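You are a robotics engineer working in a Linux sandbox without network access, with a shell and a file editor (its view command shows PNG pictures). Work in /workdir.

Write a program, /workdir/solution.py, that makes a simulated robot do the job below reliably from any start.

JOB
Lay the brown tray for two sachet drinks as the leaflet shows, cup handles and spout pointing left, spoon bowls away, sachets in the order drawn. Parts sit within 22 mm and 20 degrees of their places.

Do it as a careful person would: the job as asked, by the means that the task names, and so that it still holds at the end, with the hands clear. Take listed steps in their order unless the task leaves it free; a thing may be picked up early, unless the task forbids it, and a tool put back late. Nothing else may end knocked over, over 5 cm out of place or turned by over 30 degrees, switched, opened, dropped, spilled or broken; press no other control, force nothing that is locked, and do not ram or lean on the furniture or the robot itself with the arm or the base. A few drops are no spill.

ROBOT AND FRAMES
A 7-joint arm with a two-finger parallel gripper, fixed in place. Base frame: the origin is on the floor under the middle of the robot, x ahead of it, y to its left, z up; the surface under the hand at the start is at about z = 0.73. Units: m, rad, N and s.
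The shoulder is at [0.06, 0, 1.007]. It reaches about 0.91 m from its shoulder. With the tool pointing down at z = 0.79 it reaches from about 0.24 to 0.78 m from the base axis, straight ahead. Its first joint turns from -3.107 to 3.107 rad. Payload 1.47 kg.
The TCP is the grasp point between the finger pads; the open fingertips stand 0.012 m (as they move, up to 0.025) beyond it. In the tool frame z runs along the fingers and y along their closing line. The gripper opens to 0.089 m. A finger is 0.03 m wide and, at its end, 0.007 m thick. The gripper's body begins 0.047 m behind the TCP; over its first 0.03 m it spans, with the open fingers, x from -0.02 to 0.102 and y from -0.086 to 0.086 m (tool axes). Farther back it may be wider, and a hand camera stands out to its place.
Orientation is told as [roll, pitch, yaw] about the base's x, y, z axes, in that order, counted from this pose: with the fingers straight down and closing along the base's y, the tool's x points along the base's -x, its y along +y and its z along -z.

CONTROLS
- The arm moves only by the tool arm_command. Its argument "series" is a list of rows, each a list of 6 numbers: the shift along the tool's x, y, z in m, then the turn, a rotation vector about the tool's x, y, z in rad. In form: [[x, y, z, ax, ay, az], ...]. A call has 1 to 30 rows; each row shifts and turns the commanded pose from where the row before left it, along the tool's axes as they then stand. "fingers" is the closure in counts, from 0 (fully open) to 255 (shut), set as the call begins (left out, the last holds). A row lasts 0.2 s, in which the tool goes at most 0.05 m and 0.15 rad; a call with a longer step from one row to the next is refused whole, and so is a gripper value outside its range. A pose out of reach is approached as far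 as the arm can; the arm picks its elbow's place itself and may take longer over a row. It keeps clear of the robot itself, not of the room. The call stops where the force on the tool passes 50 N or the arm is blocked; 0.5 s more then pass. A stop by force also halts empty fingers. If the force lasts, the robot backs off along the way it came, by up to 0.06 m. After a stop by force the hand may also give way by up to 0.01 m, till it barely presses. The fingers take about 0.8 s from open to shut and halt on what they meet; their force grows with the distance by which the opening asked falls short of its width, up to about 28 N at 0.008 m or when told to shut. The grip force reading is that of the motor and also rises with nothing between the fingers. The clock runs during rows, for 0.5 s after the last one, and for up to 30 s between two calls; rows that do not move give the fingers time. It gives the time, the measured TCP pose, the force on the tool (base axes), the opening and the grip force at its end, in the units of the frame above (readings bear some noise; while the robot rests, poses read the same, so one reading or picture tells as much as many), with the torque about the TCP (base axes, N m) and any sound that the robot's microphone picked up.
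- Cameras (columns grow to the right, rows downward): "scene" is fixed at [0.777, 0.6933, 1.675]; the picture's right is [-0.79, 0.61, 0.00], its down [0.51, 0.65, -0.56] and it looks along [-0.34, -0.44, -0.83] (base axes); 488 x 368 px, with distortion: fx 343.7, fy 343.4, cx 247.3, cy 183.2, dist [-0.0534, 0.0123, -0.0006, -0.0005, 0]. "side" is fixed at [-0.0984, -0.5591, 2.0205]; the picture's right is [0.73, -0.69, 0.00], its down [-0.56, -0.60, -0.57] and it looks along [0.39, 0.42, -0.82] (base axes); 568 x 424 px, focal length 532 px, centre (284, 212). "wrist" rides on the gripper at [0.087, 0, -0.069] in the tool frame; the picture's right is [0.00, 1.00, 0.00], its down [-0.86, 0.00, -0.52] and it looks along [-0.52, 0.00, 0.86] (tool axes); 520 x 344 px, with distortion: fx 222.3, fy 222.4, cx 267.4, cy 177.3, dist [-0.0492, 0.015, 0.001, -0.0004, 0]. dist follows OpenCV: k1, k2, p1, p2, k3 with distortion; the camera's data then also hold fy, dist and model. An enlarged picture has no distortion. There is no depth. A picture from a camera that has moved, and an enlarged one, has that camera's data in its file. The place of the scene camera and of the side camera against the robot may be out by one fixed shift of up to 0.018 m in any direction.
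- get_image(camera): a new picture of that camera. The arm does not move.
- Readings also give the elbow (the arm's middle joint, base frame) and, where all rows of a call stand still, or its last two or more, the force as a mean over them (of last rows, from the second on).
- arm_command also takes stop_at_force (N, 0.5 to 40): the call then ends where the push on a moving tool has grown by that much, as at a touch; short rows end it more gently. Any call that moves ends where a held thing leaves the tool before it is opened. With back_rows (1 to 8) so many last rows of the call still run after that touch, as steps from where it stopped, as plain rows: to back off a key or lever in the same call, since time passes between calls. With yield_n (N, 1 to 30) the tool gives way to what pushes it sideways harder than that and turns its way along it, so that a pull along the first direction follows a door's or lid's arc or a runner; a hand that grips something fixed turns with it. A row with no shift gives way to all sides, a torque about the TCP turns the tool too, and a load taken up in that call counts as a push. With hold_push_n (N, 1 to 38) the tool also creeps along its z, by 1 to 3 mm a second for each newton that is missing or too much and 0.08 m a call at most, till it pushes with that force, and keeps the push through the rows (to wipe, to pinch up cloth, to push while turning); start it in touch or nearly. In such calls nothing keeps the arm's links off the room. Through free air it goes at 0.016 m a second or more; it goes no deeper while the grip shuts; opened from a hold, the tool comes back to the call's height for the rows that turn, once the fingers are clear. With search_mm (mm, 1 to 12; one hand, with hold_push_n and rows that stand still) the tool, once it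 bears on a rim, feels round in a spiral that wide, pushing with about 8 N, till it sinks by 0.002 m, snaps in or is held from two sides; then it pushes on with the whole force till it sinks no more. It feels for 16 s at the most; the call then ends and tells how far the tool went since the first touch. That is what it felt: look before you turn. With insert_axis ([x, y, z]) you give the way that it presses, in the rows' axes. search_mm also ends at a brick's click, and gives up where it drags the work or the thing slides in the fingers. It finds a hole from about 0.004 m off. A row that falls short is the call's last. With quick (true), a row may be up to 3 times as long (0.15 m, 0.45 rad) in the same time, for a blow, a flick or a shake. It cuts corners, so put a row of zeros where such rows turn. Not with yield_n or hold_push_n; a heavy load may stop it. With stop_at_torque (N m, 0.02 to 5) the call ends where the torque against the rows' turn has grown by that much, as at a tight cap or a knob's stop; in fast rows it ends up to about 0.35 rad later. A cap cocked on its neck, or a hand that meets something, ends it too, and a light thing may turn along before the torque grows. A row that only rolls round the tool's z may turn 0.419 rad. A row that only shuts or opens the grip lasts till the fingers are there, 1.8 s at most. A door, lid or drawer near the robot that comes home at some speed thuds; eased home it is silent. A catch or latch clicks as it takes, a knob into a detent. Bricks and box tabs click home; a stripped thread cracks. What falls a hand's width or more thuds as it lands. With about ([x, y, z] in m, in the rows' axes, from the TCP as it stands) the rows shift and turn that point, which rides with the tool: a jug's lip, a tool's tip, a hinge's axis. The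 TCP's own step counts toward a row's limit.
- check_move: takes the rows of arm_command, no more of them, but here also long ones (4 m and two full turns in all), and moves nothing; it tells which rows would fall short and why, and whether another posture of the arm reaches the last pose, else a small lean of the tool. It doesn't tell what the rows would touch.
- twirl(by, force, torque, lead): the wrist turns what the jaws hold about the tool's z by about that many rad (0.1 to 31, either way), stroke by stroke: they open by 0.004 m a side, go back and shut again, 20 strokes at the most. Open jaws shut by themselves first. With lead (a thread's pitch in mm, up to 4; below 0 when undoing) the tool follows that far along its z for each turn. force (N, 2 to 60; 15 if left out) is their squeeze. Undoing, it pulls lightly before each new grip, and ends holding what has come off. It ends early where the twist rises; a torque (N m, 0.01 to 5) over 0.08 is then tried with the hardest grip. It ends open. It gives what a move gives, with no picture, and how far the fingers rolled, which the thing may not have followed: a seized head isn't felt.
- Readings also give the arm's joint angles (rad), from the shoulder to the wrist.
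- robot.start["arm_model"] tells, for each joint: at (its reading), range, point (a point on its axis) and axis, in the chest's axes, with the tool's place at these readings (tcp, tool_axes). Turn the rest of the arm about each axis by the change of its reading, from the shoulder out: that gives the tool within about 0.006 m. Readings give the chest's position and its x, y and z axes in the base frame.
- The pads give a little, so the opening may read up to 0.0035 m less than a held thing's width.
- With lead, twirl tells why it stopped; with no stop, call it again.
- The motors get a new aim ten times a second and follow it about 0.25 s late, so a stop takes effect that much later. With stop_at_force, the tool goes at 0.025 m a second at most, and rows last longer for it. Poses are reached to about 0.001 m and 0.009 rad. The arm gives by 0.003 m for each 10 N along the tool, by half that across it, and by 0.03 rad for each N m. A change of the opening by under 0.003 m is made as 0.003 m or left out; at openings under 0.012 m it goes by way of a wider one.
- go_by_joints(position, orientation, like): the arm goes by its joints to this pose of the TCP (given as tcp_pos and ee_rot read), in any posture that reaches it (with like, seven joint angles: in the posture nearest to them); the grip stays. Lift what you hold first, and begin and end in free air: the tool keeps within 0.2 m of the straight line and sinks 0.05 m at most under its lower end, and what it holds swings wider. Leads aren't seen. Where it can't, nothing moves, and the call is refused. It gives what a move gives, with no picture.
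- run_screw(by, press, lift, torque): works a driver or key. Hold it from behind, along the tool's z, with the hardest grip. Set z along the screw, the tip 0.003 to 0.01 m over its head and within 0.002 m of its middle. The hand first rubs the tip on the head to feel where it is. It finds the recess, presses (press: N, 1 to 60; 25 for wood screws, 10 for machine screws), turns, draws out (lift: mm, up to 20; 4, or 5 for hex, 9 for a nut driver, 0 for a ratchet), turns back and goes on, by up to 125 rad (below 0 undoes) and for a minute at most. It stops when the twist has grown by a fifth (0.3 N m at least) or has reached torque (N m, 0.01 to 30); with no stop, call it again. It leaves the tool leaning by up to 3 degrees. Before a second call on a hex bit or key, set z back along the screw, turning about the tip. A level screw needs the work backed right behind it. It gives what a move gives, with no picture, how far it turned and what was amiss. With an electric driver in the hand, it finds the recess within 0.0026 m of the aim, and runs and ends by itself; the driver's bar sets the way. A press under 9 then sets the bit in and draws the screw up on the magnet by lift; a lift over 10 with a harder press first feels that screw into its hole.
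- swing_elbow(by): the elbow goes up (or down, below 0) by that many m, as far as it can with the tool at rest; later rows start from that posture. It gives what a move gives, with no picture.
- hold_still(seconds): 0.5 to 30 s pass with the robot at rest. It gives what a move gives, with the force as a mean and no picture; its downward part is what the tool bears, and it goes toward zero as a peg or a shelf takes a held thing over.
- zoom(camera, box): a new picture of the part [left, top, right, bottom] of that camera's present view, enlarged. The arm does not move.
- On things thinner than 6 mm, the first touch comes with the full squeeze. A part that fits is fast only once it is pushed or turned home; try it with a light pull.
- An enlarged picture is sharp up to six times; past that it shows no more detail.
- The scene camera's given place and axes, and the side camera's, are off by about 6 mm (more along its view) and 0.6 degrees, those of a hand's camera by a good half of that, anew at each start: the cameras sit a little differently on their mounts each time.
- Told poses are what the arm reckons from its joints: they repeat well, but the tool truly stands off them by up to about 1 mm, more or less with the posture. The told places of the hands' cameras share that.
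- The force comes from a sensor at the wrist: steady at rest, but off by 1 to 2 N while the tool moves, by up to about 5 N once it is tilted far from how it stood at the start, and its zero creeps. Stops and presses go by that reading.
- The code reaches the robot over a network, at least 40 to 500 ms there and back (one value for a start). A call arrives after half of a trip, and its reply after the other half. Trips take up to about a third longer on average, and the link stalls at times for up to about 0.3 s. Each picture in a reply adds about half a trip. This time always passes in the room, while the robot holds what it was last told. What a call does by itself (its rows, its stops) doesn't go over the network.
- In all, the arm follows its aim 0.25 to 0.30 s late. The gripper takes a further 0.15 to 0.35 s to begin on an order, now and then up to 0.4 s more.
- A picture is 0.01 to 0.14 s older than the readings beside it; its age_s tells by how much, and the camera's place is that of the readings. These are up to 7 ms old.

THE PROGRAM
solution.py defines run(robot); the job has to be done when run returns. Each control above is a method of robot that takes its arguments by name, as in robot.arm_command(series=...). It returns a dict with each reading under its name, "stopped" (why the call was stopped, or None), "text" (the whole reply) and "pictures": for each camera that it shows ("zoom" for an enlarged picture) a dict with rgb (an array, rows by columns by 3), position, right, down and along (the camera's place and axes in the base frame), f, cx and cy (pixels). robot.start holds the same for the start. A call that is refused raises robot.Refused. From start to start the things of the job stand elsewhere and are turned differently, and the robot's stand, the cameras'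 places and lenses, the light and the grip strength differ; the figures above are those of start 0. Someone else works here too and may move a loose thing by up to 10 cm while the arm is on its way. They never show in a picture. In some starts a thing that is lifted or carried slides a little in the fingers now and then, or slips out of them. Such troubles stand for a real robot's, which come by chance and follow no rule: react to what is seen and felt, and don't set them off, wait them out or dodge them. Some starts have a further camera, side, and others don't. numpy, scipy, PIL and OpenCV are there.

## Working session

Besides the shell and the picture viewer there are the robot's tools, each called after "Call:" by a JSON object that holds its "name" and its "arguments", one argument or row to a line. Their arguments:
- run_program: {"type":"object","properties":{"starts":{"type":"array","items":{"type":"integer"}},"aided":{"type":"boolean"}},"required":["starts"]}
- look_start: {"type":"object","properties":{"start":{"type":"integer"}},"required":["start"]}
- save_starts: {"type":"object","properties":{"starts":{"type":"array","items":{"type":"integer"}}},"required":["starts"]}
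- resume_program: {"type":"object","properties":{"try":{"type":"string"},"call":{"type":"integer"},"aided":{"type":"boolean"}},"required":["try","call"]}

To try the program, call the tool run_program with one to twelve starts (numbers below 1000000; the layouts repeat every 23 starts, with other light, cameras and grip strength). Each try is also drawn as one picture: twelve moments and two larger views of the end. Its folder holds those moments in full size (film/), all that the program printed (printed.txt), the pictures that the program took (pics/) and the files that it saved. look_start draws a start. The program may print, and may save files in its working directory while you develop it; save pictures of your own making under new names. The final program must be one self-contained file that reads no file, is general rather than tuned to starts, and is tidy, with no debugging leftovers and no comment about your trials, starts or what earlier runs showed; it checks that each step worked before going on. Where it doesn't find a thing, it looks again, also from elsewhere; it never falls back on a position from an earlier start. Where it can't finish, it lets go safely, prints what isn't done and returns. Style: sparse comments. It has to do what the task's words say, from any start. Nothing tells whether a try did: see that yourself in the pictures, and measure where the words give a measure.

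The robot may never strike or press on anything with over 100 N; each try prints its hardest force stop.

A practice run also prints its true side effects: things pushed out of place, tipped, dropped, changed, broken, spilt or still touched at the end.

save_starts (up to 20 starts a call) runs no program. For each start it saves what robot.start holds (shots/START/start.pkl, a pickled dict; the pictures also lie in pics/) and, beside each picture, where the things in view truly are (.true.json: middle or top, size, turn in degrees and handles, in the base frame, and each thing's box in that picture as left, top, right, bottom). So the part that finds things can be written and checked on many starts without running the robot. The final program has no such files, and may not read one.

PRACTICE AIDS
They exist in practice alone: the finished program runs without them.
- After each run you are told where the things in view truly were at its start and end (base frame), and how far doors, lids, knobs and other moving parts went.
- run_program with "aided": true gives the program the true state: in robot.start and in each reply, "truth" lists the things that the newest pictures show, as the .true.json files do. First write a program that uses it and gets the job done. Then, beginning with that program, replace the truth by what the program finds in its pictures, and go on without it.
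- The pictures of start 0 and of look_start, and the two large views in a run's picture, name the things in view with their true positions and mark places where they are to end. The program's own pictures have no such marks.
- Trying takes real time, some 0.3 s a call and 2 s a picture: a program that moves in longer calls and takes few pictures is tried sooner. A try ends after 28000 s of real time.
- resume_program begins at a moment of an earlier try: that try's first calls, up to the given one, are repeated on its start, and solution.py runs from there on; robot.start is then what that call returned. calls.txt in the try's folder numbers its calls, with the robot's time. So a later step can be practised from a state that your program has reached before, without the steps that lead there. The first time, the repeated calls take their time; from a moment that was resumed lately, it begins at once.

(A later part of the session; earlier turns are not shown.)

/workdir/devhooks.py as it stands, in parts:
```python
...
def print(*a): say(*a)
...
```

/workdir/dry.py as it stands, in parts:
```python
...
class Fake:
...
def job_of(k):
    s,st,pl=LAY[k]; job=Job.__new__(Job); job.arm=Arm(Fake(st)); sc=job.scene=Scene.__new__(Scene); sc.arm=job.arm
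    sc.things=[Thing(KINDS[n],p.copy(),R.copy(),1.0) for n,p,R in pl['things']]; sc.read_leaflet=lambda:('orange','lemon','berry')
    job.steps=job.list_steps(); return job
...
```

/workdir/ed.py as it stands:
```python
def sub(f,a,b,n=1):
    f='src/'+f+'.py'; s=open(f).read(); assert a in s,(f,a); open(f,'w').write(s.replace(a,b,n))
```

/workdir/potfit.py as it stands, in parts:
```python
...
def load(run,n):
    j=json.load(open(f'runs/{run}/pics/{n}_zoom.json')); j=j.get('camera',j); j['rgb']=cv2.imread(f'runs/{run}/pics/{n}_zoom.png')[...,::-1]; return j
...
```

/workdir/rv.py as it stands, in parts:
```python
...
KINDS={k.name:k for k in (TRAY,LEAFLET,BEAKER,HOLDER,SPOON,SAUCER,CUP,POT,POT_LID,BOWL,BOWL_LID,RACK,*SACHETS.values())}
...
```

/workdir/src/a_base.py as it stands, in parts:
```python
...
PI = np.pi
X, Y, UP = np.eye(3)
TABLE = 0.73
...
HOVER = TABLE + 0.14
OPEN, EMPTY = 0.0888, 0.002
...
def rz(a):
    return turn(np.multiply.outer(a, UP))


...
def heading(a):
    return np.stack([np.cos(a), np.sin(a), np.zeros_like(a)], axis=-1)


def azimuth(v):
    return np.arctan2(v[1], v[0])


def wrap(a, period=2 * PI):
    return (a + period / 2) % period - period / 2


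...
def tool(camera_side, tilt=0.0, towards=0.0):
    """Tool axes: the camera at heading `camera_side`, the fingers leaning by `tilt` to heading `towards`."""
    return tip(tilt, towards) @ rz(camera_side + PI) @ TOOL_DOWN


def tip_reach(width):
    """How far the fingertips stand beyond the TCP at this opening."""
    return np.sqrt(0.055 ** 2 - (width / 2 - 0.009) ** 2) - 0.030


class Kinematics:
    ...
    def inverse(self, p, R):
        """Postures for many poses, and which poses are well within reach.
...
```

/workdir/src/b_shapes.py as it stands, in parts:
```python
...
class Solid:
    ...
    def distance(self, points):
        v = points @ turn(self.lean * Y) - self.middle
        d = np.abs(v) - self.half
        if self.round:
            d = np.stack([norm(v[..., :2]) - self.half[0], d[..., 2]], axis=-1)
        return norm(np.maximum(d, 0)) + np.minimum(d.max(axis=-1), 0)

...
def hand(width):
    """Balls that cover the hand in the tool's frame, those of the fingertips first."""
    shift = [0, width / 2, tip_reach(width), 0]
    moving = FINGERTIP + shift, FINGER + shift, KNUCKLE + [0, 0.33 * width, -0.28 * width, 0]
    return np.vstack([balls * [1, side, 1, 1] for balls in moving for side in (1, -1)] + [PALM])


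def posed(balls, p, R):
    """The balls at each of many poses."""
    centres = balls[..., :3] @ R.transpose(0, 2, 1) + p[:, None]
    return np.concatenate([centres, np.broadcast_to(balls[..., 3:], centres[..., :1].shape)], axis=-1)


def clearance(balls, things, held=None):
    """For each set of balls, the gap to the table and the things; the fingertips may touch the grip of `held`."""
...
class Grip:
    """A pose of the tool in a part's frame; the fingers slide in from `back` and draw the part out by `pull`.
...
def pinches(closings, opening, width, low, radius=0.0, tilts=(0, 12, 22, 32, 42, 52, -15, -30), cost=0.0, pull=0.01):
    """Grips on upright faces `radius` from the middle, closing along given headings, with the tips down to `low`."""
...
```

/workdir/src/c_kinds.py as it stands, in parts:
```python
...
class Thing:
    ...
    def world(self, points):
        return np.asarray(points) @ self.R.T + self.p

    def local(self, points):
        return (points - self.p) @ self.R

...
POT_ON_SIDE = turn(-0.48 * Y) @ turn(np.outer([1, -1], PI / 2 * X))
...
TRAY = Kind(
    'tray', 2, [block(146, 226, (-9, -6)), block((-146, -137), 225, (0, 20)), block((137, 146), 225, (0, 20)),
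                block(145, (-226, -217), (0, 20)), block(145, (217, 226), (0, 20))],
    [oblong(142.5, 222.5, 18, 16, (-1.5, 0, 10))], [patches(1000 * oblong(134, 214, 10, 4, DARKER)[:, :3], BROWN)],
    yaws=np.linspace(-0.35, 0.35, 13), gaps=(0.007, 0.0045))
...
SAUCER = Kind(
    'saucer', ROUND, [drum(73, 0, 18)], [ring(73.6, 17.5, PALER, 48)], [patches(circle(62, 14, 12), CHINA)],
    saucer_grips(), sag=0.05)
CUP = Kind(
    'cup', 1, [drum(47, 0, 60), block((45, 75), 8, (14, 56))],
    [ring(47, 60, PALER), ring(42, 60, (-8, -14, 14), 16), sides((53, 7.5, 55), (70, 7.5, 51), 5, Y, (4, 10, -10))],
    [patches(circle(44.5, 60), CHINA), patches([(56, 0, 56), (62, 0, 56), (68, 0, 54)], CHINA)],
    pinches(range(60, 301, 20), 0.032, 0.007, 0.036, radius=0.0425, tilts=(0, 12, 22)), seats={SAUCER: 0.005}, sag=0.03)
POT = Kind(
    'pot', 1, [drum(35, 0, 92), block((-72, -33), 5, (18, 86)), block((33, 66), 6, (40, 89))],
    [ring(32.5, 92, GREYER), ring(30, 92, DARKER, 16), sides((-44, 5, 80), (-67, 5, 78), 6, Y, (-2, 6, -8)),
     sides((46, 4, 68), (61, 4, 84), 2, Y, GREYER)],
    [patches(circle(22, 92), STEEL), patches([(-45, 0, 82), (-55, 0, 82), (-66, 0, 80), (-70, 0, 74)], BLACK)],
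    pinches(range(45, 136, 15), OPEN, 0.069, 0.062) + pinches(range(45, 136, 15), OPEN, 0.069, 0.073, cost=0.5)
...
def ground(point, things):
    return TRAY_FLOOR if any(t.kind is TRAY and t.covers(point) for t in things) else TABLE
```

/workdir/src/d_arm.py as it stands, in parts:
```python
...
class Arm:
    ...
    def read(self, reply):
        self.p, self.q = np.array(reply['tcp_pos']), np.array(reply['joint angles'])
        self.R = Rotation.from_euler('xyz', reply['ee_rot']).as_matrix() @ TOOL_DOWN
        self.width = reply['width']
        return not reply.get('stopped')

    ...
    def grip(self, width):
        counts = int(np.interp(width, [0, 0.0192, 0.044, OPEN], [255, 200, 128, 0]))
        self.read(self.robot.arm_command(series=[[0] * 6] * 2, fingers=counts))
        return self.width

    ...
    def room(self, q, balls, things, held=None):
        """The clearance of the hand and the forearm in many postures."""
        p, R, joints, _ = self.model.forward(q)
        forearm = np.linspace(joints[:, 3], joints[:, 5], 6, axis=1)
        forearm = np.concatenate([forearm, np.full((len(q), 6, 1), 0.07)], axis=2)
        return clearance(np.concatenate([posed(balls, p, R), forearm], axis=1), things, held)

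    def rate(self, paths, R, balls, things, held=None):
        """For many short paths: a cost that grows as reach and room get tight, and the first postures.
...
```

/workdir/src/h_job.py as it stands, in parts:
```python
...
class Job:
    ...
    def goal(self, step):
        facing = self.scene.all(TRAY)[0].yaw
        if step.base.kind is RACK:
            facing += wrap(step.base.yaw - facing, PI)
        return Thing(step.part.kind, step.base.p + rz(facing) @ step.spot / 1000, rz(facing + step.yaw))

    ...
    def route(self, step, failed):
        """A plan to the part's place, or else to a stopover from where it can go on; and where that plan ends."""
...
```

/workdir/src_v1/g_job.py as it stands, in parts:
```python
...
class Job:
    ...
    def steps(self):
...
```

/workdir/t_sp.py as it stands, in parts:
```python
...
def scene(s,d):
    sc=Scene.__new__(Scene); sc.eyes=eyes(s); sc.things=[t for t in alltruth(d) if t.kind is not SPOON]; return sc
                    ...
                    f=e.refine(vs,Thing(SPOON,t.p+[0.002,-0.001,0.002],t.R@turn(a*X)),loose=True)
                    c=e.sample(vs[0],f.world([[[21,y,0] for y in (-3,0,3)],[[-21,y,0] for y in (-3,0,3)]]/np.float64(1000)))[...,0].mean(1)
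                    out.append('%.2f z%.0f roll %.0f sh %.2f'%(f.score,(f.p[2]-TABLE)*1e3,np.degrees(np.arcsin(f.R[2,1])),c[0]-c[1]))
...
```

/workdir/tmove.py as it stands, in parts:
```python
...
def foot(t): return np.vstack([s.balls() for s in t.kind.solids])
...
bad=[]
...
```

Call:
{"name": "run_program", "arguments": {
  "starts": [807,305,802],
  "aided": true
}}

```text
start 807: the program ran to its end; ended at 219 s after 135 calls; force stops 0; side effects: none; picture: runs/055_start807/film.png
truly, at the start (base frame, m): serving tray middle [0.42, 0.09, 0.74], turned -90.0 degrees; saucer middle [0.301, 0.438, 0.739], turned -87.0 degrees; cup middle [0.508, 0.396, 0.76], turned 2.0 degrees; spoon middle [0.455, 0.515, 0.809], turned -156.0 degrees; saucer middle [0.281, -0.259, 0.739], turned -90.0 degrees; cup middle [0.466, -0.239, 0.76], turned 20.0 degrees; spoon middle [0.457, 0.536, 0.809], turned 142.0 degrees; sachet rack middle [0.441, -0.397, 0.746], turned 147.0 degrees; orange sachet middle [0.646, -0.225, 0.775], turned -90.0 degrees; lemon sachet middle [0.582, -0.225, 0.775], turned -90.0 degrees; berry sachet middle [0.614, -0.225, 0.775], turned -90.0 degrees; hot water pot middle [0.646, 0.481, 0.776], turned -88.0 degrees; pot lid middle [0.401, 0.649, 0.743], turned 45.0 degrees; sugar bowl middle [0.559, -0.397, 0.757], turned -178.0 degrees; sugar lid middle [0.301, -0.396, 0.743], turned -174.0 degrees; spoon pot middle [0.47, 0.525, 0.78], turned -90.0 degrees
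truly, at the end (base frame, m): serving tray middle [0.42, 0.09, 0.74], turned -90.0 degrees; saucer middle [0.301, 0.438, 0.739], turned -87.0 degrees; cup middle [0.508, 0.396, 0.76], turned 2.0 degrees; spoon middle [0.455, 0.515, 0.809], turned -156.0 degrees; saucer middle [0.281, -0.259, 0.739], turned -90.0 degrees; cup middle [0.466, -0.239, 0.76], turned 20.0 degrees; spoon middle [0.457, 0.536, 0.809], turned 142.0 degrees; sachet rack middle [0.441, -0.397, 0.746], turned 147.0 degrees; orange sachet middle [0.646, -0.225, 0.775], turned -90.0 degrees; lemon sachet middle [0.582, -0.225, 0.775], turned -90.0 degrees; berry sachet middle [0.614, -0.225, 0.775], turned -90.0 degrees; hot water pot middle [0.62, 0.455, 0.765], turned -85.0 degrees; pot lid middle [0.401, 0.649, 0.743], turned 45.0 degrees; sugar bowl middle [0.559, -0.397, 0.757], turned -178.0 degrees; sugar lid middle [0.301, -0.396, 0.743], turned -174.0 degrees; spoon pot middle [0.47, 0.525, 0.78], turned -90.0 degrees
truly, parts that move: light switch rocker turns from -7 (shut) to 7 (open) degrees: 7 at the start, 7 to 7 on the way, 7 at the end
TOPPLE[55] {'name': 'hot water pot', 'centre': [0.62, 0.455, 0.765], 'size': [0.138, 0.074, 0.092], 'yaw': -85.0, 'tilt': 90, 'foot_top_z': [0.699, 0.831]}
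  pot: no way to move it
RESULT False 1
The tray is laid.
t 219 calls 135 pics 62 cpu 70 real 151

start 305: the program ran to its end; ended at 164 s after 114 calls; force stops 0; side effects: none; picture: runs/055_start305/film.png
truly, at the start (base frame, m): serving tray middle [0.42, 0.09, 0.74], turned -90.0 degrees; saucer middle [0.311, 0.425, 0.739], turned -95.0 degrees; cup middle [0.479, 0.395, 0.76], turned -25.0 degrees; spoon middle [0.489, 0.516, 0.809], turned -157.0 degrees; saucer middle [0.304, -0.235, 0.739], turned -99.0 degrees; cup middle [0.479, -0.214, 0.76], turned 25.0 degrees; spoon middle [0.492, 0.537, 0.809], turned 140.0 degrees; sachet rack middle [0.456, -0.369, 0.746], turned 14.0 degrees; orange sachet middle [0.646, -0.225, 0.775], turned -90.0 degrees; lemon sachet middle [0.582, -0.225, 0.775], turned -90.0 degrees; berry sachet middle [0.614, -0.225, 0.775], turned -90.0 degrees; hot water pot middle [0.696, 0.487, 0.776], turned -141.0 degrees; pot lid middle [0.309, 0.569, 0.744], turned -130.0 degrees; sugar bowl middle [0.688, -0.329, 0.757], turned 142.0 degrees; sugar lid middle [0.293, -0.415, 0.743], turned 128.0 degrees; spoon pot middle [0.505, 0.526, 0.78], turned -92.0 degrees
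truly, at the end (base frame, m): serving tray middle [0.42, 0.09, 0.74], turned -90.0 degrees; saucer middle [0.311, 0.425, 0.739], turned -95.0 degrees; cup middle [0.479, 0.395, 0.76], turned -25.0 degrees; spoon middle [0.489, 0.516, 0.809], turned -157.0 degrees; saucer middle [0.304, -0.235, 0.739], turned -99.0 degrees; cup middle [0.479, -0.214, 0.76], turned 25.0 degrees; spoon middle [0.492, 0.537, 0.809], turned 140.0 degrees; sachet rack middle [0.456, -0.369, 0.746], turned 14.0 degrees; orange sachet middle [0.646, -0.225, 0.775], turned -90.0 degrees; lemon sachet middle [0.582, -0.225, 0.775], turned -90.0 degrees; berry sachet middle [0.614, -0.225, 0.775], turned -90.0 degrees; hot water pot middle [0.718, 0.434, 0.776], turned -141.0 degrees; pot lid middle [0.309, 0.569, 0.744], turned -130.0 degrees; sugar bowl middle [0.688, -0.329, 0.757], turned 142.0 degrees; sugar lid middle [0.293, -0.415, 0.743], turned 128.0 degrees; spoon pot middle [0.505, 0.526, 0.78], turned -92.0 degrees
truly, parts that move: light switch rocker turns from -7 (shut) to 7 (open) degrees: 7 at the start, 7 to 7 on the way, 7 at the end
Not finished: the fingers met something
t 164 calls 114 pics 55 cpu 31 real 82

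start 802: the program ran to its end; ended at 562 s after 253 calls; force stops 0; side effects: none; picture: runs/055_start802/film.png
truly, at the start (base frame, m): serving tray middle [0.42, 0.04, 0.74], turned -90.0 degrees; saucer middle [0.302, 0.365, 0.739], turned -86.0 degrees; cup middle [0.487, 0.35, 0.76], turned -21.0 degrees; spoon middle [0.487, 0.493, 0.809], turned -168.0 degrees; saucer middle [0.281, -0.329, 0.739], turned -170.0 degrees; cup middle [0.453, -0.266, 0.76], turned 12.0 degrees; spoon middle [0.492, 0.513, 0.809], turned 130.0 degrees; sachet rack middle [0.531, -0.426, 0.746], turned -111.0 degrees; orange sachet middle [0.646, -0.275, 0.775], turned -90.0 degrees; lemon sachet middle [0.582, -0.275, 0.775], turned -90.0 degrees; berry sachet middle [0.614, -0.275, 0.775], turned -90.0 degrees; hot water pot middle [0.665, 0.379, 0.776], turned -66.0 degrees; pot lid middle [0.345, 0.514, 0.744], turned -76.0 degrees; sugar bowl middle [0.65, -0.429, 0.757], turned -173.0 degrees; sugar lid middle [0.366, -0.48, 0.743], turned 59.0 degrees; spoon pot middle [0.503, 0.5, 0.78], turned -102.0 degrees
truly, at the end (base frame, m): serving tray middle [0.42, 0.04, 0.74], turned -90.0 degrees; saucer middle [0.302, 0.365, 0.739], turned -86.0 degrees; cup middle [0.487, 0.35, 0.76], turned -21.0 degrees; spoon middle [0.487, 0.493, 0.809], turned -168.0 degrees; saucer middle [0.281, -0.329, 0.739], turned -170.0 degrees; cup middle [0.453, -0.266, 0.76], turned 12.0 degrees; spoon middle [0.492, 0.513, 0.809], turned 130.0 degrees; sachet rack middle [0.531, -0.426, 0.746], turned -111.0 degrees; orange sachet middle [0.646, -0.275, 0.775], turned -90.0 degrees; lemon sachet middle [0.582, -0.275, 0.775], turned -90.0 degrees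; berry sachet middle [0.614, -0.275, 0.775], turned -90.0 degrees; hot water pot middle [0.646, 0.483, 0.765], turned -99.0 degrees; pot lid middle [0.345, 0.514, 0.744], turned -76.0 degrees; sugar bowl middle [0.65, -0.429, 0.757], turned -173.0 degrees; sugar lid middle [0.366, -0.48, 0.743], turned 59.0 degrees; spoon pot middle [0.503, 0.5, 0.78], turned -102.0 degrees
   REFUSED go_by_joints it found no way there; nothing moved
TOPPLE[55] {'name': 'hot water pot', 'centre': [0.503, 0.176, 0.771], 'size': [0.138, 0.074, 0.092], 'yaw': -14.0, 'tilt': 90, 'foot_top_z': [0.717, 0.825]}
  pot: the fingers met something
  pot: the fingers met something
  pot: the fingers met something
  pot: the fingers met something
  pot: the fingers met something
  pot: the fingers met something
RESULT True 7
TOPPLE[90] (array([646., 483., 765.]), 90, -99.0)
  pot: no way to move it
RESULT False 1
The tray is laid.
t 562 calls 252 pics 97 cpu 189 real 365
```

```bash
cd /workdir && for s in 807 802; do echo == $s; sed -n '/TOPPLE/,$p' runs/055_start$s/log.txt | cut -c1-220; done; tail -8 runs/055_start305/log.txt | cut -c1-200
```

```text
== 807
 192 #123 TOPPLE[55] {'name': 'hot water pot', 'centre': [0.62, 0.455, 0.765], 'size': [0.138, 0.074, 0.092], 'yaw': -85.0, 'tilt': 90, 'foot_top_z': [0.699, 0.831]}
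 192 #123 LAY pot
 196 #127   fit[57] tray 0.73 at [419.   89.5 730. ] moved [-0.  -3.5  0. ] yaw -0 tilt 0  cpu 0.2
 202 #131   fit[59] pot 0.49 at [662.  464.  767.4] moved [-29.4  22.6  37.4] yaw 95 tilt 89 err [-3.4  0.5  1.4] truetilt 90 yaw -85.0 cpu 12.9
 219 #135   fit[61] pot 0.65 at [661.9 463.9 766.7] moved [-0.2 -0.1 -0.7] yaw 95 tilt 89 err [-3.6  0.6  0.5] truetilt 90 yaw -85.0 cpu 14.6
 219 #135    no plan [507.2  48.3 735. ] cpu 0.2
 219 #135    plan[2] tilt 0 open 89 cost 0.0 skew 0.0 h 0.87 cpu 0.3
 219 #135    no plan [420.5  86.1 735. ] cpu 0.2
 219 #135    plan[4] tilt 41 open 89 cost 1.4 skew 0.0 h 0.87 cpu 0.2
 219 #135    no plan [506.8 106.  770. ] cpu 0.2
 219 #135    plan[6] tilt 41 open 89 cost 1.4 skew 0.0 h 0.87 cpu 0.3
 219 #135    no plan [333.9  67.7 770. ] cpu 0.2
 219 #135    plan[8] tilt 0 open 89 cost 0.0 skew 0.0 h 0.87 cpu 0.3
 219 #135    no plan [417.5  99.8 735. ] cpu 0.2
 219 #135    plan[10] tilt 62 open 89 cost 1.8 skew 0.0 h 0.87 cpu 0.3
 219 #135    no plan [331.2  79.9 770. ] cpu 0.2
 219 #135    plan[12] tilt 41 open 89 cost 1.4 skew 0.0 h 0.97 cpu 2.2
 219 #135    no plan [504.1 118.2 770. ] cpu 0.2
 219 #135    plan[14] tilt 0 open 89 cost 0.0 skew 0.0 h 0.87 cpu 0.3
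 219 #135    no plan [412.1  91.4 735. ] cpu 0.3
 219 #135    plan[16] tilt 50 open 89 cost 1.2 skew 0.0 h 0.87 cpu 0.4
 219 #135    no plan [432.1   5.1 770. ] cpu 0.3
 219 #135    plan[18] tilt 50 open 89 cost 1.2 skew 0.0 h 0.87 cpu 0.4
 219 #135    no plan [393.7 178.1 770. ] cpu 0.3
 219 #135    plan[20] tilt 0 open 89 cost 0.0 skew 0.0 h 0.87 cpu 0.3
 219 #135    no plan [425.9  94.5 735. ] cpu 0.3
 219 #135    plan[22] tilt 50 open 89 cost 1.2 skew 0.0 h 0.87 cpu 0.4
 219 #135    no plan [405.9 180.8 770. ] cpu 0.3
 219 #135    plan[24] tilt 76 open 89 cost 1.2 skew 0.0 h 0.87 cpu 0.4
 219 #135    no plan [444.3   7.8 770. ] cpu 0.2
 219 #135   pot: no way to move it
 219 #135 RESULT False 1
 219 #135 The tray is laid.
 219 #135 t 219 calls 135 pics 62 cpu 70 real 151
== 802
 202 #124 TOPPLE[55] {'name': 'hot water pot', 'centre': [0.503, 0.176, 0.771], 'size': [0.138, 0.074, 0.092], 'yaw': -14.0, 'tilt': 90, 'foot_top_z': [0.717, 0.825]}
 202 #124 LAY pot
 207 #128   fit[57] tray 0.63 at [420.2  41.4 730. ] moved [-0.6  0.8  0. ] yaw 0 tilt 0  cpu 0.2
 211 #132   fit[59] pot 0.54 at [510.3 221.4 771.8] moved [-47.1 -24.6  41.8] yaw 165 tilt 88 err [-0.4 -0.1  1.3] truetilt 90 yaw -14.0 cpu 12.2
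 227 #136   fit[61] pot 0.65 at [509.8 221.5 769.5] moved [-0.5  0.  -2.4] yaw 165 tilt 87 err [-0.5 -0.1 -0.6] truetilt 90 yaw -14.0 cpu 13.0
 227 #136    plan[1] tilt 51 open 89 cost 1.2 skew 0.0 h 0.91 cpu 0.9
 253 #139       stopped stopped in row 27: the force on the tool changed by as much as was asked; the commanded po w 88.8
 256 #140   pot: the fingers met something
 256 #140 LAY pot
 260 #144   fit[63] tray 0.63 at [420.2  41.4 730. ] moved [-0.6  0.8  0. ] yaw 0 tilt 0  cpu 0.2
 265 #148   fit[65] pot 0.65 at [511.2 220.9 771.7] moved [ 1.4 -0.6  2.2] yaw 165 tilt 90 err [-0.  -0.6 -0.3] truetilt 90 yaw -14.0 cpu 13.9
 265 #148    plan[2] tilt 46 open 89 cost 1.4 skew 0.0 h 0.93 cpu 1.7
 292 #151       stopped stopped in row 27: the force on the tool changed by as much as was asked; the commanded po w 88.8
 295 #152   pot: the fingers met something
 295 #152 LAY pot
 300 #156   fit[67] tray 0.63 at [420.2  42.3 730. ] moved [-0.6  1.7  0. ] yaw 0 tilt 0  cpu 0.2
 304 #160   fit[69] pot 0.66 at [508.9 220.8 772.9] moved [-2.3 -0.1  1.2] yaw 166 tilt 89 err [-1.4 -0.8  1.2] truetilt 90 yaw -14.0 cpu 15.6
 304 #160    plan[3] tilt 68 open 89 cost 1.8 skew 0.0 h 0.87 cpu 0.5
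 330 #163       stopped stopped in row 24: the force on the tool changed by as much as was asked; the commanded po w 88.8
 332 #164   pot: the fingers met something
 332 #164 LAY pot
 338 #168   fit[71] tray 0.75 at [419.9  42.  730. ] moved [-0.9  1.4  0. ] yaw 0 tilt 0  cpu 0.3
 342 #172   fit[73] pot 0.65 at [510.5 221.4 769.4] moved [ 1.6  0.6 -3.5] yaw 164 tilt 88 err [-0.3 -0.2 -0.9] truetilt 90 yaw -14.0 cpu 13.0
 342 #172    plan[4] tilt 65 open 89 cost 1.1 skew 0.0 h 0.95 cpu 1.4
 366 #175       stopped stopped in row 24: the force on the tool changed by as much as was asked; the commanded po w 88.8
 368 #176   pot: the fingers met something
 368 #176 LAY pot
 373 #180   fit[75] tray 0.63 at [419.9  41.9 730. ] moved [-0.9  1.3  0. ] yaw 0 tilt 0  cpu 0.2
 378 #184   fit[77] pot 0.66 at [509.5 220.7 772.5] moved [-1.  -0.7  3.1] yaw 165 tilt 89 err [-1.2 -0.8  0.7] truetilt 90 yaw -14.0 cpu 12.5
 378 #184    plan[5] tilt 53 open 89 cost 1.2 skew 0.0 h 0.91 cpu 0.9
 402 #187       stopped stopped in row 26: the force on the tool changed by as much as was asked; the commanded po w 88.8
 405 #188   pot: the fingers met something
 405 #188 LAY pot
 410 #192   fit[79] tray 0.62 at [420.2  41.4 730. ] moved [-0.6  0.8  0. ] yaw 0 tilt 0  cpu 0.2
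 415 #196   fit[81] pot 0.66 at [508.7 220.7 773.2] moved [-0.8 -0.   0.7] yaw 166 tilt 89 err [-1.6 -0.9  1.7] truetilt 90 yaw -14.0 cpu 14.9
 415 #196    plan[6] tilt 67 open 89 cost 1.1 skew 0.0 h 0.95 cpu 1.6
 440 #199       stopped stopped in row 24: the force on the tool changed by as much as was asked; the commanded po w 88.8
 443 #200   pot: the fingers met something
 443 #200 LAY pot
 448 #204   fit[83] tray 0.63 at [419.9  41.5 730. ] moved [-0.9  0.9  0. ] yaw 0 tilt 0  cpu 0.2
 452 #208   fit[85] pot 0.65 at [508.9 220.5 773.4] moved [ 0.2 -0.2  0.2] yaw 166 tilt 89 err [-1.5 -1.1  1.7] truetilt 90 yaw -14.0 cpu 14.1
 452 #208    plan[7] tilt 53 open 89 cost 1.2 skew 0.0 h 0.91 cpu 1.3
 481 #212    shut 67.2
 493 #216       stopped stopped in row 5: the force on the tool changed by as much as was asked; the commanded pos w 67.2
 495 #217    set [-0.1 -0.3  4.9] w 67.2
 501 #223   fit[87] pot 0.61 at [503.2 -10.8 735. ] moved [-5.6 -6.4  0. ] yaw 93 tilt 0 err [-0.6 -1.1  0. ] truetilt 0 yaw -87.0 cpu 0.4
 501 #223    end pot [-5.6 -6.4  0. ] yaw 3 tilt 0 True
 501 #223 RESULT True 7
 506 #227   fit[89] pot 0.59 at [503.2 -10.2 735. ] moved [-0.   0.6  0. ] yaw 93 tilt 0 err [-0.6 -0.5  0. ] truetilt 0 yaw -87.0 cpu 0.3
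 506 #227    plan[8] tilt 12 open 89 cost 0.2 skew 0.0 h 0.87 cpu 0.4
 517 #231    shut 69.9
 529 #236    set [ 0.2 -0.9 10.1] w 69.9
 530 #237    set [ 0.2 -0.8 10.2] w 0.0
 534 #240 TOPPLE[90] (array([646., 483., 765.]), 90, -99.0)
 534 #240 LAY pot
 540 #244   fit[92] tray 0.78 at [420.2  42.3 730. ] moved [-0.6  1.7  0. ] yaw 0 tilt 0  cpu 0.2
 546 #248   fit[94] pot 0.54 at [690.7 479.6 766.3] moved [-34.   30.1  36.3] yaw 80 tilt 89 err [-1.4  0.1  0. ] truetilt 90 yaw -99.0 cpu 13.8
 562 #252   fit[96] pot 0.57 at [690.7 480.7 766.8] moved [0.  1.1 0.6] yaw 81 tilt 89 err [-1.3  1.1  0.5] truetilt 90 yaw -99.0 cpu 13.0
 562 #252    no plan [508.8  -4.4 735. ] cpu 0.2
 562 #252    plan[10] tilt 0 open 89 cost 0.0 skew 0.0 h 0.87 cpu 0.3
 562 #252    no plan [421.5  33.6 735. ] cpu 0.2
 562 #252    plan[12] tilt 41 open 89 cost 1.4 skew 0.0 h 0.87 cpu 0.2
 562 #252    no plan [509.6  42.9 770. ] cpu 0.2
 562 #252    plan[14] tilt 62 open 89 cost 1.8 skew 0.0 h 0.87 cpu 0.3
 562 #252    no plan [333.2  25.9 770. ] cpu 0.2
 562 #252    plan[16] tilt 0 open 89 cost 0.0 skew 0.0 h 0.87 cpu 0.3
 562 #252    no plan [420.1  47.6 735. ] cpu 0.2
 562 #252    plan[18] tilt 62 open 89 cost 1.8 skew 0.0 h 0.87 cpu 0.3
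 562 #252    no plan [332.   38.3 770. ] cpu 0.2
 562 #252    plan[20] tilt 41 open 89 cost 1.4 skew 0.0 h 0.97 cpu 1.8
 562 #252    no plan [508.4  55.3 770. ] cpu 0.2
 562 #252    plan[22] tilt 0 open 89 cost 0.0 skew 0.0 h 0.87 cpu 0.3
 562 #252    no plan [413.8  39.9 735. ] cpu 0.2
 562 #252    plan[24] tilt 50 open 89 cost 1.2 skew 0.0 h 0.87 cpu 0.3
 562 #252    no plan [423.1 -48.2 770. ] cpu 0.2
 562 #252    plan[26] tilt 50 open 89 cost 1.2 skew 0.0 h 0.87 cpu 0.3
 562 #252    no plan [406.1 128.2 770. ] cpu 0.2
 562 #252    plan[28] tilt 0 open 89 cost 0.0 skew 0.0 h 0.87 cpu 0.3
 562 #252    no plan [427.8  41.3 735. ] cpu 0.2
 562 #252    plan[30] tilt 50 open 89 cost 1.2 skew 0.0 h 0.87 cpu 0.3
 562 #252    no plan [418.5 129.4 770. ] cpu 0.2
 562 #252    plan[32] tilt 50 open 89 cost 1.2 skew 0.0 h 0.87 cpu 0.3
 562 #252    no plan [435.5 -47.  770. ] cpu 0.2
 562 #252   pot: no way to move it
 562 #252 RESULT False 1
 562 #252 The tray is laid.
 562 #252 t 562 calls 252 pics 97 cpu 189 real 365
 142 #96   fit[47] orange sachet 0.55 at [ 645.8 -223.2  734. ] moved [30.4 -0.3  0. ] yaw 89 tilt 0  cpu 0.3
 145 #100   fit[49] lemon sachet 0.62 at [ 580.4 -223.3  734. ] moved [-35.   -0.5   0. ] yaw 91 tilt 0  cpu 0.2
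 148 #104   fit[51] berry sachet 0.62 at [ 612.5 -223.5  734. ] moved [-2.9 -0.7  0. ] yaw 90 tilt 0  cpu 0.4
 156 #110   fit[54] pot 0.58 at [698.5 491.  730. ] moved [-0.   0.1  0. ] yaw 39 tilt 0 err [-0.8  1.3  0. ] truetilt 0 yaw -141.0 cpu 0.3
 156 #110    plan[0] tilt 22 open 89 cost 0.4 skew 0.0 h 0.89 cpu 0.3
 162 #113       stopped stopped in row 14: the force on the tool changed by as much as was asked; the commanded po w 88.9
 164 #114 Not finished: the fingers met something
 164 #114 t 164 calls 114 pics 55 cpu 31 real 82
```

```bash
cd /workdir && cat > tpot.py <<'E'
exec(open('dry.py').read().split("if __name__=='__main__':\n  for k")[0])
D=pickle.load(open(f'runs/{sys.argv[1]}/shots.pkl','rb')); pl=D['plans'][int(sys.argv[2])]
arm=Arm(Fake(D['start'])); arm.q=pl['q']; things=[Thing(KINDS[n],p,R,1.0) for n,p,R in pl['things']]; part=things[pl['me']]
print(part.p,part.R)
for closing in (30,45,60,120,135,150):
  for tilt in (42,52,70,90,105,120,135):
    low=0.062 if tilt<60 else 0.008
    for g in pinches([closing],OPEN,0.069,low,tilts=(tilt,)):
        R=part.R@g.R
        if R[2,2]>-0.3: continue
        p=part.world(g.p); q,ok=arm.model.inverse(p[None],R[None]); b=posed(hand(OPEN),p[None],R[None])
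        print(closing,tilt,'lean %.0f'%np.degrees(np.arccos(-R[2,2])),'ik',ok[0],'table %.0f'%(clearance(b,[])[0]*1e3),'self %.0f'%(clearance(b,[part],part)[0]*1e3),'others %.0f'%(arm.room(q,hand(OPEN),[t for t in things if t is not part])[0]*1e3))
E
OMP_NUM_THREADS=1 python3 tpot.py 055_start807 1
```

```text
[0.66 0.46 0.77] [[-0.08 -0.07 -0.99]
 [ 0.87  0.49 -0.1 ]
 [ 0.49 -0.87  0.02]]
30 42 lean 47 ik True table 9 self -2 others -10
30 52 lean 37 ik True table 30 self -3 others -10
30 70 lean 19 ik True table 31 self -12 others 5
30 90 lean 1 ik False table 34 self 0 others -28
30 105 lean 16 ik False table 31 self 9 others -107
30 120 lean 31 ik False table 29 self 10 others -98
30 135 lean 46 ik False table 27 self 13 others -78
45 42 lean 49 ik True table 9 self 9 others -17
45 52 lean 40 ik True table 18 self 5 others -8
45 70 lean 24 ik True table 19 self -7 others 10
45 90 lean 16 ik False table 22 self 1 others -116
45 105 lean 22 ik False table 19 self 9 others -129
45 120 lean 35 ik False table 17 self 10 others -154
45 135 lean 48 ik False table 15 self 15 others -67
60 42 lean 54 ik True table 6 self 6 others -30
60 52 lean 46 ik True table 7 self 7 others -17
60 70 lean 35 ik False table 8 self -17 others -104
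60 90 lean 31 ik False table 11 self -4 others -153
60 105 lean 34 ik False table 8 self 8 others -88
60 120 lean 43 ik False table 6 self 6 others -129
60 135 lean 54 ik False table 5 self 5 others -96
150 42 lean 69 ik False table -7 self -7 others -37
150 52 lean 66 ik True table -6 self -6 others -26
150 70 lean 61 ik True table -6 self -12 others -19
150 90 lean 59 ik True table -4 self -8 others -4
150 105 lean 61 ik False table -6 self -9 others -62
150 120 lean 65 ik False table -7 self -7 others -173
150 135 lean 70 ik False table -10 self -10 others -128
```

```bash
cd /workdir && python3 - <<'E'
from ed import sub
sub('c_kinds','''0.069, 0.073, cost=0.5)
    + pinches((45, 60, 120, 135), OPEN, 0.069, 0.008, tilts=(70, 90, 105, 120, 135), cost=6, pull=0),
''','''0.069, 0.073, cost=0.5),
''')
sub('b_shapes','''def ground_grips(down''','''def toppled_pot_grips():
    """Round the body near one of its ends, where the fingers pass the spout; they slide in along their length."""
    grips = []
    for closing, side, tilt, z in itertools.product(np.radians([36, 48, 132, 144]), (PI / 2, -PI / 2),
                                                    np.radians([30, 42, 54, 66, 78, 90, 105, 120, 135]), (0.012, 0.026, 0.074, 0.085)):
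        for camera in (0, PI):
            R = tool(closing + side + camera, tilt, closing + side)
            grips.append(Grip(z * UP - (tip_reach(0.069) - 0.012) * R[:, 2], R, OPEN, 0.069, 30 * abs(z - 0.05), back=-0.04 * R[:, 2]))
    return grips


def ground_grips(down''')
sub('f_plan','''    kind, grips = part.kind, part.kind.grips
''','''    kind = part.kind
    grips = toppled_pot_grips() if kind is POT and part.R[2, 2] < 0.5 else kind.grips
''')
E
cat > tpot2.py <<'E'
exec(open('dry.py').read().split("if __name__=='__main__':\n  for k")[0])
exec(open('tmove.py').read().split('\n',2)[2].split('bad=[]')[0])
N=int(os.environ.get('N',3)); tot=[]; bad=[]
for k in map(int,sys.argv[1:]):
    rng=np.random.default_rng(k+int(os.environ.get('SEED',0))); job=job_of(k); things=job.scene.things; job.spots=[t.p+0.005*UP*(t.kind is TRAY) for t in things if t.kind in(TRAY,SAUCER,CUP)]
    for step in job.steps[:5]+job.steps[6:7]+(job.steps[7:10]+job.steps[11:] if os.environ.get('LATE') else []): g=job.goal(step); step.part.p,step.part.R=g.p,g.R
    step=job.steps[5]; part=step.part; goal=job.goal(step); p0=part.p.copy()
    if not os.environ.get('LATE'): job.steps[6].part.p=job_of(k).steps[6].part.p
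    for _ in range(N):
        for _ in range(500):
            c=p0+rng.uniform(0,1)**2*(goal.p-p0)+rng.uniform(0.04,0.1)*heading(rng.uniform(0,2*PI)); c[2]=ground(c,things)+0.036
            part.R=rz(rng.uniform(0,2*PI))@POT_ON_SIDE[rng.integers(2)]; part.p=c-0.046*part.R[:,2]; part.fallen=True
            b=foot(part); b[:,:3]=part.world(b[:,:3])
            if min((s.distance(t.local(b[:,:3]))-b[:,3]).min() for t in things if t is not part for s in (t.kind.solids[1:] if t.kind is TRAY else t.kind.solids))>0 and c[0]<0.86: break
        res=[]; t0=time.time(); keep=[(t.kind.name,t.p,t.R) for t in things]
        for i in range(3):
            try: p,g=job.route(step,[])
            except Trouble: res.append('NO WAY'); bad.append(dict(k=k,things=keep,me=things.index(part))); break
            res.append('%s(t%.0f,z%.0f,h%.0f)'%('goal' if not g.fallen else 'upright' if g.R[2,2]>0.9 else 'lying',np.degrees(np.arccos(-p.grip.R[2,2])),1e3*(p.grip.p+(tip_reach(0.069)-0.012)*p.grip.R[:,2])[2],100*(p.carry[0][0,2]-TABLE))); part.p,part.R=g.p,g.R
            if not g.fallen: break
        R=keep[things.index(part)][2]
        print(k,(c[:2]*1e3).round(),'r %.0f'%(1e3*np.hypot(*c[:2])),'mouth %.0f'%np.degrees(wrap(azimuth(R[:,2])-azimuth(c))),*res,'%.0fs'%(time.time()-t0),flush=True); tot.append(res[-1]!='NO WAY')
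print(np.mean(tot),len(tot)); pickle.dump(bad,open('data/badpot_%s.pkl'%sys.argv[1],'wb'))
E
export OMP_NUM_THREADS=1; (N=2 timeout 550 python3 tpot2.py 0 1 2 3 4 5 6 7 8 9 10 > o1.txt 2>&1 &  N=2 timeout 550 python3 tpot2.py 11 12 13 14 15 16 17 18 19 20 21 22 > o2.txt 2>&1; wait); cat o1.txt o2.txt
```

```text
0 [767. 314.] r 829 mouth -68 NO WAY 10s
0 [632. 313.] r 705 mouth -5 NO WAY 11s
1 [698. 338.] r 776 mouth -134 goal(t42,z85,h14) 1s
1 [596. 357.] r 695 mouth -2 NO WAY 15s
2 [660. 400.] r 772 mouth -88 NO WAY 7s
2 [698. 389.] r 800 mouth -53 lying(t105,z26,h12) goal(t54,z85,h13) 3s
3 [768. 312.] r 829 mouth 97 goal(t54,z85,h13) 0s
3 [753. 346.] r 829 mouth 150 goal(t42,z85,h28) 2s
4 [678. 372.] r 773 mouth 15 lying(t105,z26,h16) goal(t54,z85,h13) 3s
4 [628. 273.] r 685 mouth -134 goal(t30,z74,h12) 0s
5 [749. 221.] r 781 mouth -89 NO WAY 8s
5 [518.  23.] r 518 mouth -95 goal(t30,z85,h14) 1s
6 [603. 408.] r 728 mouth 11 lying(t105,z26,h12) goal(t42,z85,h14) 2s
6 [584. 386.] r 700 mouth -59 lying(t105,z26,h12) goal(t54,z74,h12) 4s
7 [613. 335.] r 699 mouth 153 goal(t54,z85,h13) 0s
7 [620. 315.] r 695 mouth 121 goal(t42,z85,h14) 0s
8 [652. 366.] r 748 mouth 99 NO WAY 8s
8 [684. 339.] r 763 mouth -50 lying(t105,z26,h12) goal(t42,z85,h14) 2s
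9 [497.  43.] r 499 mouth 5 goal(t54,z74,h12) 1s
9 [687. 293.] r 747 mouth -111 NO WAY 10s
10 [707. 410.] r 817 mouth 7 lying(t105,z26,h12) goal(t54,z85,h13) 3s
10 [652. 354.] r 742 mouth -65 lying(t90,z26,h12) goal(t54,z85,h13) 3s
0.6818181818181818 22
11 [750. 256.] r 792 mouth 83 NO WAY 11s
11 [721. 270.] r 770 mouth 57 lying(t105,z26,h12) goal(t42,z85,h14) 2s
12 [813. 399.] r 906 mouth 128 NO WAY 12s
12 [839. 366.] r 916 mouth -151 NO WAY 13s
13 [719. 314.] r 785 mouth -33 lying(t105,z26,h20) goal(t42,z85,h14) 2s
13 [700. 346.] r 780 mouth -95 lying(t105,z26,h12) goal(t54,z85,h13) 3s
14 [706. 339.] r 784 mouth -62 lying(t105,z26,h16) goal(t54,z85,h13) 3s
14 [773. 277.] r 821 mouth 126 goal(t30,z74,h14) 0s
15 [708. 369.] r 798 mouth -133 goal(t42,z85,h14) 0s
15 [687. 367.] r 779 mouth 145 NO WAY 11s
16 [721. 181.] r 744 mouth 21 lying(t105,z26,h18) goal(t42,z85,h14) 2s
16 [797. 187.] r 818 mouth 93 NO WAY 9s
17 [660. 328.] r 737 mouth 149 lying(t90,z12,h12) goal(t42,z85,h14) 2s
17 [693. 393.] r 796 mouth 91 NO WAY 8s
18 [696. 481.] r 846 mouth 85 NO WAY 7s
18 [734. 401.] r 836 mouth 28 NO WAY 7s
19 [631. 249.] r 678 mouth -90 goal(t54,z85,h13) 0s
19 [ 485. -212.] r 530 mouth 129 goal(t54,z85,h25) 2s
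20 [701. 400.] r 807 mouth 68 lying(t105,z26,h16) goal(t54,z85,h13) 2s
20 [709. 377.] r 803 mouth 132 goal(t42,z85,h22) 1s
21 [727. 304.] r 788 mouth 161 goal(t42,z85,h26) 2s
21 [741. 239.] r 779 mouth -8 lying(t105,z26,h12) goal(t42,z85,h14) 2s
22 [703. 271.] r 753 mouth 124 goal(t54,z85,h17) 1s
22 [702. 208.] r 732 mouth -115 lying(t90,z12,h18) goal(t42,z85,h14) 10s
0.6666666666666666 24
```

```bash
cd /workdir && cat > tpot3.py <<'E'
exec(open('dry.py').read().split("if __name__=='__main__':\n  for k")[0])
def family(closings,tilts,zs,depth=0.012):
    out=[]
    for closing,side,tilt,z,camera in itertools.product(closings,(PI/2,-PI/2),tilts,zs,(0,PI)):
        c=np.radians(closing); R=tool(c+side+camera,np.radians(tilt),c+side)
        out.append(((closing,tilt,z,int(camera>0)),Grip(z/1000*UP-(tip_reach(0.069)-depth)*R[:,2],R,OPEN,0.069,0,back=-0.04*R[:,2])))
    return out
F=family(range(0,180,12),(30,42,54,66,78,90,105,120,135),(2,12,26,74,85))
import collections
for f in sys.argv[1:]:
  for b in pickle.load(open(f'data/badpot_{f}.pkl','rb')):
    job=job_of(b['k']); arm=job.arm; things=[Thing(KINDS[n],p,R,1.0) for n,p,R in b['things']]; part=things[b['me']]
    G=[x for x in F if (part.R@x[1].R)[2,2]<-0.4]; grips=[g for _,g in G]
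    R=part.R@np.array([g.R for g in grips]); spots,backs=part.world([g.p for g in grips]),np.array([g.back for g in grips])@part.R.T
    outside=spots+backs; hover=outside+np.maximum(0.03,HOVER-outside[:,2:])*UP
    ap=np.stack([hover,(hover+outside)/2,outside+0.015*UP,outside,spots],axis=1)
    c0,_=arm.rate(ap,R,hand(OPEN),[part],part); c,_=arm.rate(ap,R,hand(OPEN),things,part)
    c_=part.world([0,0,0.046])
    print(b['k'],(c_[:2]*1e3).round(),'mouth %.0f'%np.degrees(wrap(azimuth(part.R[:,2])-azimuth(c_))),'spout %.0f'%np.degrees(wrap(azimuth(part.R[:,0])-azimuth(c_))),'alone',np.isfinite(c0).sum(),'all',np.isfinite(c).sum(),[(G[i][0],round(c[i],1)) for i in np.argsort(c)[:5] if np.isfinite(c[i])],flush=True)
E
export OMP_NUM_THREADS=1; python3 tpot3.py 0 11 | sed 's/np.float64//g'
```

```text
0 [767. 314.] mouth -68 spout 22 alone 65 all 58 [((156, 120, 2, 1), (0.1)), ((156, 120, 2, 0), (0.1)), ((156, 120, 12, 1), (0.2)), ((156, 120, 12, 0), (0.2)), ((156, 135, 2, 1), (0.2))]
0 [632. 313.] mouth -5 spout 85 alone 176 all 0 []
1 [596. 357.] mouth -2 spout 88 alone 178 all 44 [((168, 120, 2, 0), (0.4)), ((168, 105, 2, 0), (0.8)), ((168, 105, 2, 1), (1.1)), ((168, 120, 12, 0), (1.6)), ((12, 105, 2, 0), (1.8))]
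2 [660. 400.] mouth -88 spout 2 alone 82 all 52 [((156, 90, 2, 1), (0.1)), ((156, 90, 12, 1), (0.1)), ((156, 105, 2, 1), (0.1)), ((156, 90, 2, 0), (0.1)), ((156, 90, 12, 0), (0.1))]
5 [749. 221.] mouth -89 spout 1 alone 78 all 70 [((156, 90, 2, 1), (0.1)), ((156, 90, 12, 1), (0.1)), ((156, 90, 2, 0), (0.1)), ((156, 90, 12, 0), (0.1)), ((156, 105, 12, 1), (0.1))]
8 [652. 366.] mouth 99 spout 9 alone 85 all 55 [((24, 90, 2, 1), (0.0)), ((24, 90, 12, 1), (0.0)), ((24, 105, 2, 1), (0.0)), ((24, 105, 12, 1), (0.1)), ((24, 78, 2, 1), (0.1))]
9 [687. 293.] mouth -111 spout -21 alone 84 all 43 [((156, 90, 2, 1), (0.0)), ((156, 90, 12, 1), (0.0)), ((156, 78, 2, 1), (0.1)), ((156, 90, 2, 0), (0.1)), ((156, 78, 12, 1), (0.4))]
11 [750. 256.] mouth 83 spout -7 alone 80 all 17 [((24, 90, 12, 0), (0.1)), ((12, 66, 2, 0), (1.9)), ((12, 78, 2, 0), (2.0)), ((24, 90, 2, 0), (2.7)), ((12, 90, 2, 0), (2.9))]
12 [813. 399.] mouth 128 spout 38 alone 0 all 0 []
12 [839. 366.] mouth -151 spout -61 alone 15 all 0 []
15 [687. 367.] mouth 145 spout 55 alone 78 all 27 [((24, 78, 2, 1), (0.0)), ((24, 78, 12, 1), (0.3)), ((24, 66, 2, 1), (0.5)), ((36, 66, 2, 1), (1.5)), ((12, 66, 2, 1), (1.8))]
16 [797. 187.] mouth 93 spout 3 alone 46 all 5 [((12, 66, 2, 0), (1.9)), ((12, 54, 2, 0), (3.1)), ((0, 66, 2, 0), (13.7)), ((0, 54, 2, 0), (14.1)), ((12, 78, 12, 0), (14.5))]
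17 [693. 393.] mouth 91 spout 1 alone 56 all 31 [((12, 105, 2, 0), (1.0)), ((12, 90, 2, 0), (1.8)), ((12, 66, 2, 0), (1.9)), ((168, 105, 2, 0), (2.0)), ((12, 66, 2, 1), (2.0))]
18 [696. 481.] mouth 85 spout -5 alone 22 all 10 [((168, 105, 2, 0), (1.9)), ((0, 90, 2, 0), (2.4)), ((0, 90, 2, 1), (2.5)), ((0, 105, 2, 0), (2.6)), ((0, 78, 2, 0), (12.4))]
18 [734. 401.] mouth 28 spout -62 alone 95 all 18 [((24, 105, 26, 0), (1.5)), ((12, 90, 2, 0), (1.8)), ((12, 90, 2, 1), (2.0)), ((12, 105, 12, 0), (2.3)), ((0, 90, 2, 0), (2.4))]
```

```bash
cd /workdir && python3 - <<'E'
from ed import sub
sub('b_shapes','''    for closing, side, tilt, z in itertools.product(np.radians([36, 48, 132, 144]), (PI / 2, -PI / 2),
                                                    np.radians([30, 42, 54, 66, 78, 90, 105, 120, 135]), (0.012, 0.026, 0.074, 0.085)):
        for camera in (0, PI):
            R = tool(closing + side + camera, tilt, closing + side)
            grips.append(Grip(z * UP - (tip_reach(0.069) - 0.012) * R[:, 2], R, OPEN, 0.069, 30 * abs(z - 0.05), back=-0.04 * R[:, 2]))
    return grips
''','''    ends = [*itertools.product((0.074, 0.085), range(30, 67, 12)), *itertools.product((0.002, 0.012, 0.026), range(60, 136, 15))]
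    for way, side, camera, (z, tilt) in itertools.product(np.radians(range(30, 151, 12)), (1, -1), (0, PI), ends):
        R = tool(side * way + camera, np.radians(tilt), side * way)
        p = z * UP - (tip_reach(0.069) - 0.012) * R[:, 2]
        grips.append(Grip(p, R, OPEN, 0.069, 30 * abs(z - 0.05), back=-0.04 * R[:, 2]))
    return grips
''')
E
export OMP_NUM_THREADS=1; (N=2 timeout 570 python3 tpot2.py 0 1 2 3 4 5 6 7 8 9 10 > o1.txt 2>&1 &  N=2 timeout 570 python3 tpot2.py 11 12 13 14 15 16 17 18 19 20 21 22 > o2.txt 2>&1; wait); cat o1.txt o2.txt
```

```text
0 [767. 314.] r 829 mouth -68 lying(t105,z2,h12) goal(t42,z85,h14) 5s
0 [632. 313.] r 705 mouth -5 NO WAY 38s
1 [698. 338.] r 776 mouth -134 goal(t42,z85,h14) 1s
1 [596. 357.] r 695 mouth -2 lying(t105,z2,h16) goal(t54,z85,h13) 5s
2 [660. 400.] r 772 mouth -88 lying(t90,z12,h12) goal(t42,z85,h14) 4s
2 [698. 389.] r 800 mouth -53 lying(t105,z26,h12) goal(t54,z85,h13) 6s
3 [768. 312.] r 829 mouth 97 goal(t54,z85,h13) 1s
3 [753. 346.] r 829 mouth 150 goal(t42,z85,h28) 3s
4 [678. 372.] r 773 mouth 15 lying(t105,z26,h16) goal(t54,z85,h13) 7s
4 [628. 273.] r 685 mouth -134 goal(t30,z74,h12) 1s
5 [749. 221.] r 781 mouth -89 lying(t75,z2,h12) goal(t42,z85,h14) 5s
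5 [518.  23.] r 518 mouth -95 goal(t30,z85,h14) 1s
6 [603. 408.] r 728 mouth 11 lying(t105,z26,h12) goal(t42,z85,h14) 4s
6 [584. 386.] r 700 mouth -59 lying(t105,z26,h12) goal(t54,z74,h12) 6s
7 [613. 335.] r 699 mouth 153 goal(t54,z85,h13) 1s
7 [620. 315.] r 695 mouth 121 goal(t42,z85,h14) 1s
8 [652. 366.] r 748 mouth 99 lying(t90,z12,h14) goal(t42,z85,h14) 7s
8 [684. 339.] r 763 mouth -50 lying(t90,z12,h12) goal(t42,z85,h14) 5s
9 [497.  43.] r 499 mouth 5 goal(t54,z74,h12) 2s
9 [687. 293.] r 747 mouth -111 lying(t90,z12,h12) goal(t54,z85,h13) 6s
10 [707. 410.] r 817 mouth 7 lying(t105,z26,h12) goal(t54,z85,h13) 8s
10 [652. 354.] r 742 mouth -65 lying(t90,z12,h12) goal(t54,z85,h13) 8s
0.9545454545454546 22
11 [750. 256.] r 792 mouth 83 lying(t90,z12,h18) goal(t54,z85,h13) 8s
11 [721. 270.] r 770 mouth 57 goal(t66,z85,h13) 1s
12 [813. 399.] r 906 mouth 128 NO WAY 19s
12 [839. 366.] r 916 mouth -151 NO WAY 19s
13 [719. 314.] r 785 mouth -33 lying(t90,z12,h20) goal(t42,z85,h14) 4s
13 [700. 346.] r 780 mouth -95 lying(t105,z26,h12) goal(t54,z85,h13) 5s
14 [706. 339.] r 784 mouth -62 lying(t105,z26,h16) goal(t54,z85,h13) 6s
14 [773. 277.] r 821 mouth 126 goal(t30,z74,h14) 1s
15 [708. 369.] r 798 mouth -133 goal(t42,z85,h14) 1s
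15 [687. 367.] r 779 mouth 145 lying(t75,z2,h14) goal(t54,z85,h13) 5s
16 [721. 181.] r 744 mouth 21 lying(t105,z26,h18) goal(t42,z85,h14) 4s
16 [797. 187.] r 818 mouth 93 lying(t60,z2,h22) goal(t42,z85,h14) 5s
17 [660. 328.] r 737 mouth 149 lying(t75,z12,h12) goal(t42,z85,h14) 4s
17 [693. 393.] r 796 mouth 91 lying(t105,z2,h12) goal(t54,z85,h15) 7s
18 [696. 481.] r 846 mouth 85 lying(t90,z2,h12) goal(t54,z74,h14) 6s
18 [734. 401.] r 836 mouth 28 lying(t105,z26,h12) goal(t54,z74,h14) 6s
19 [631. 249.] r 678 mouth -90 goal(t54,z85,h13) 1s
19 [ 485. -212.] r 530 mouth 129 goal(t54,z85,h25) 3s
20 [701. 400.] r 807 mouth 68 lying(t105,z26,h16) goal(t54,z85,h13) 4s
20 [709. 377.] r 803 mouth 132 goal(t42,z85,h22) 1s
21 [727. 304.] r 788 mouth 161 goal(t54,z85,h15) 1s
21 [741. 239.] r 779 mouth -8 lying(t105,z26,h12) goal(t42,z85,h14) 4s
22 [703. 271.] r 753 mouth 124 goal(t54,z85,h17) 1s
22 [702. 208.] r 732 mouth -115 lying(t90,z12,h18) goal(t42,z85,h14) 16s
0.9166666666666666 24
```

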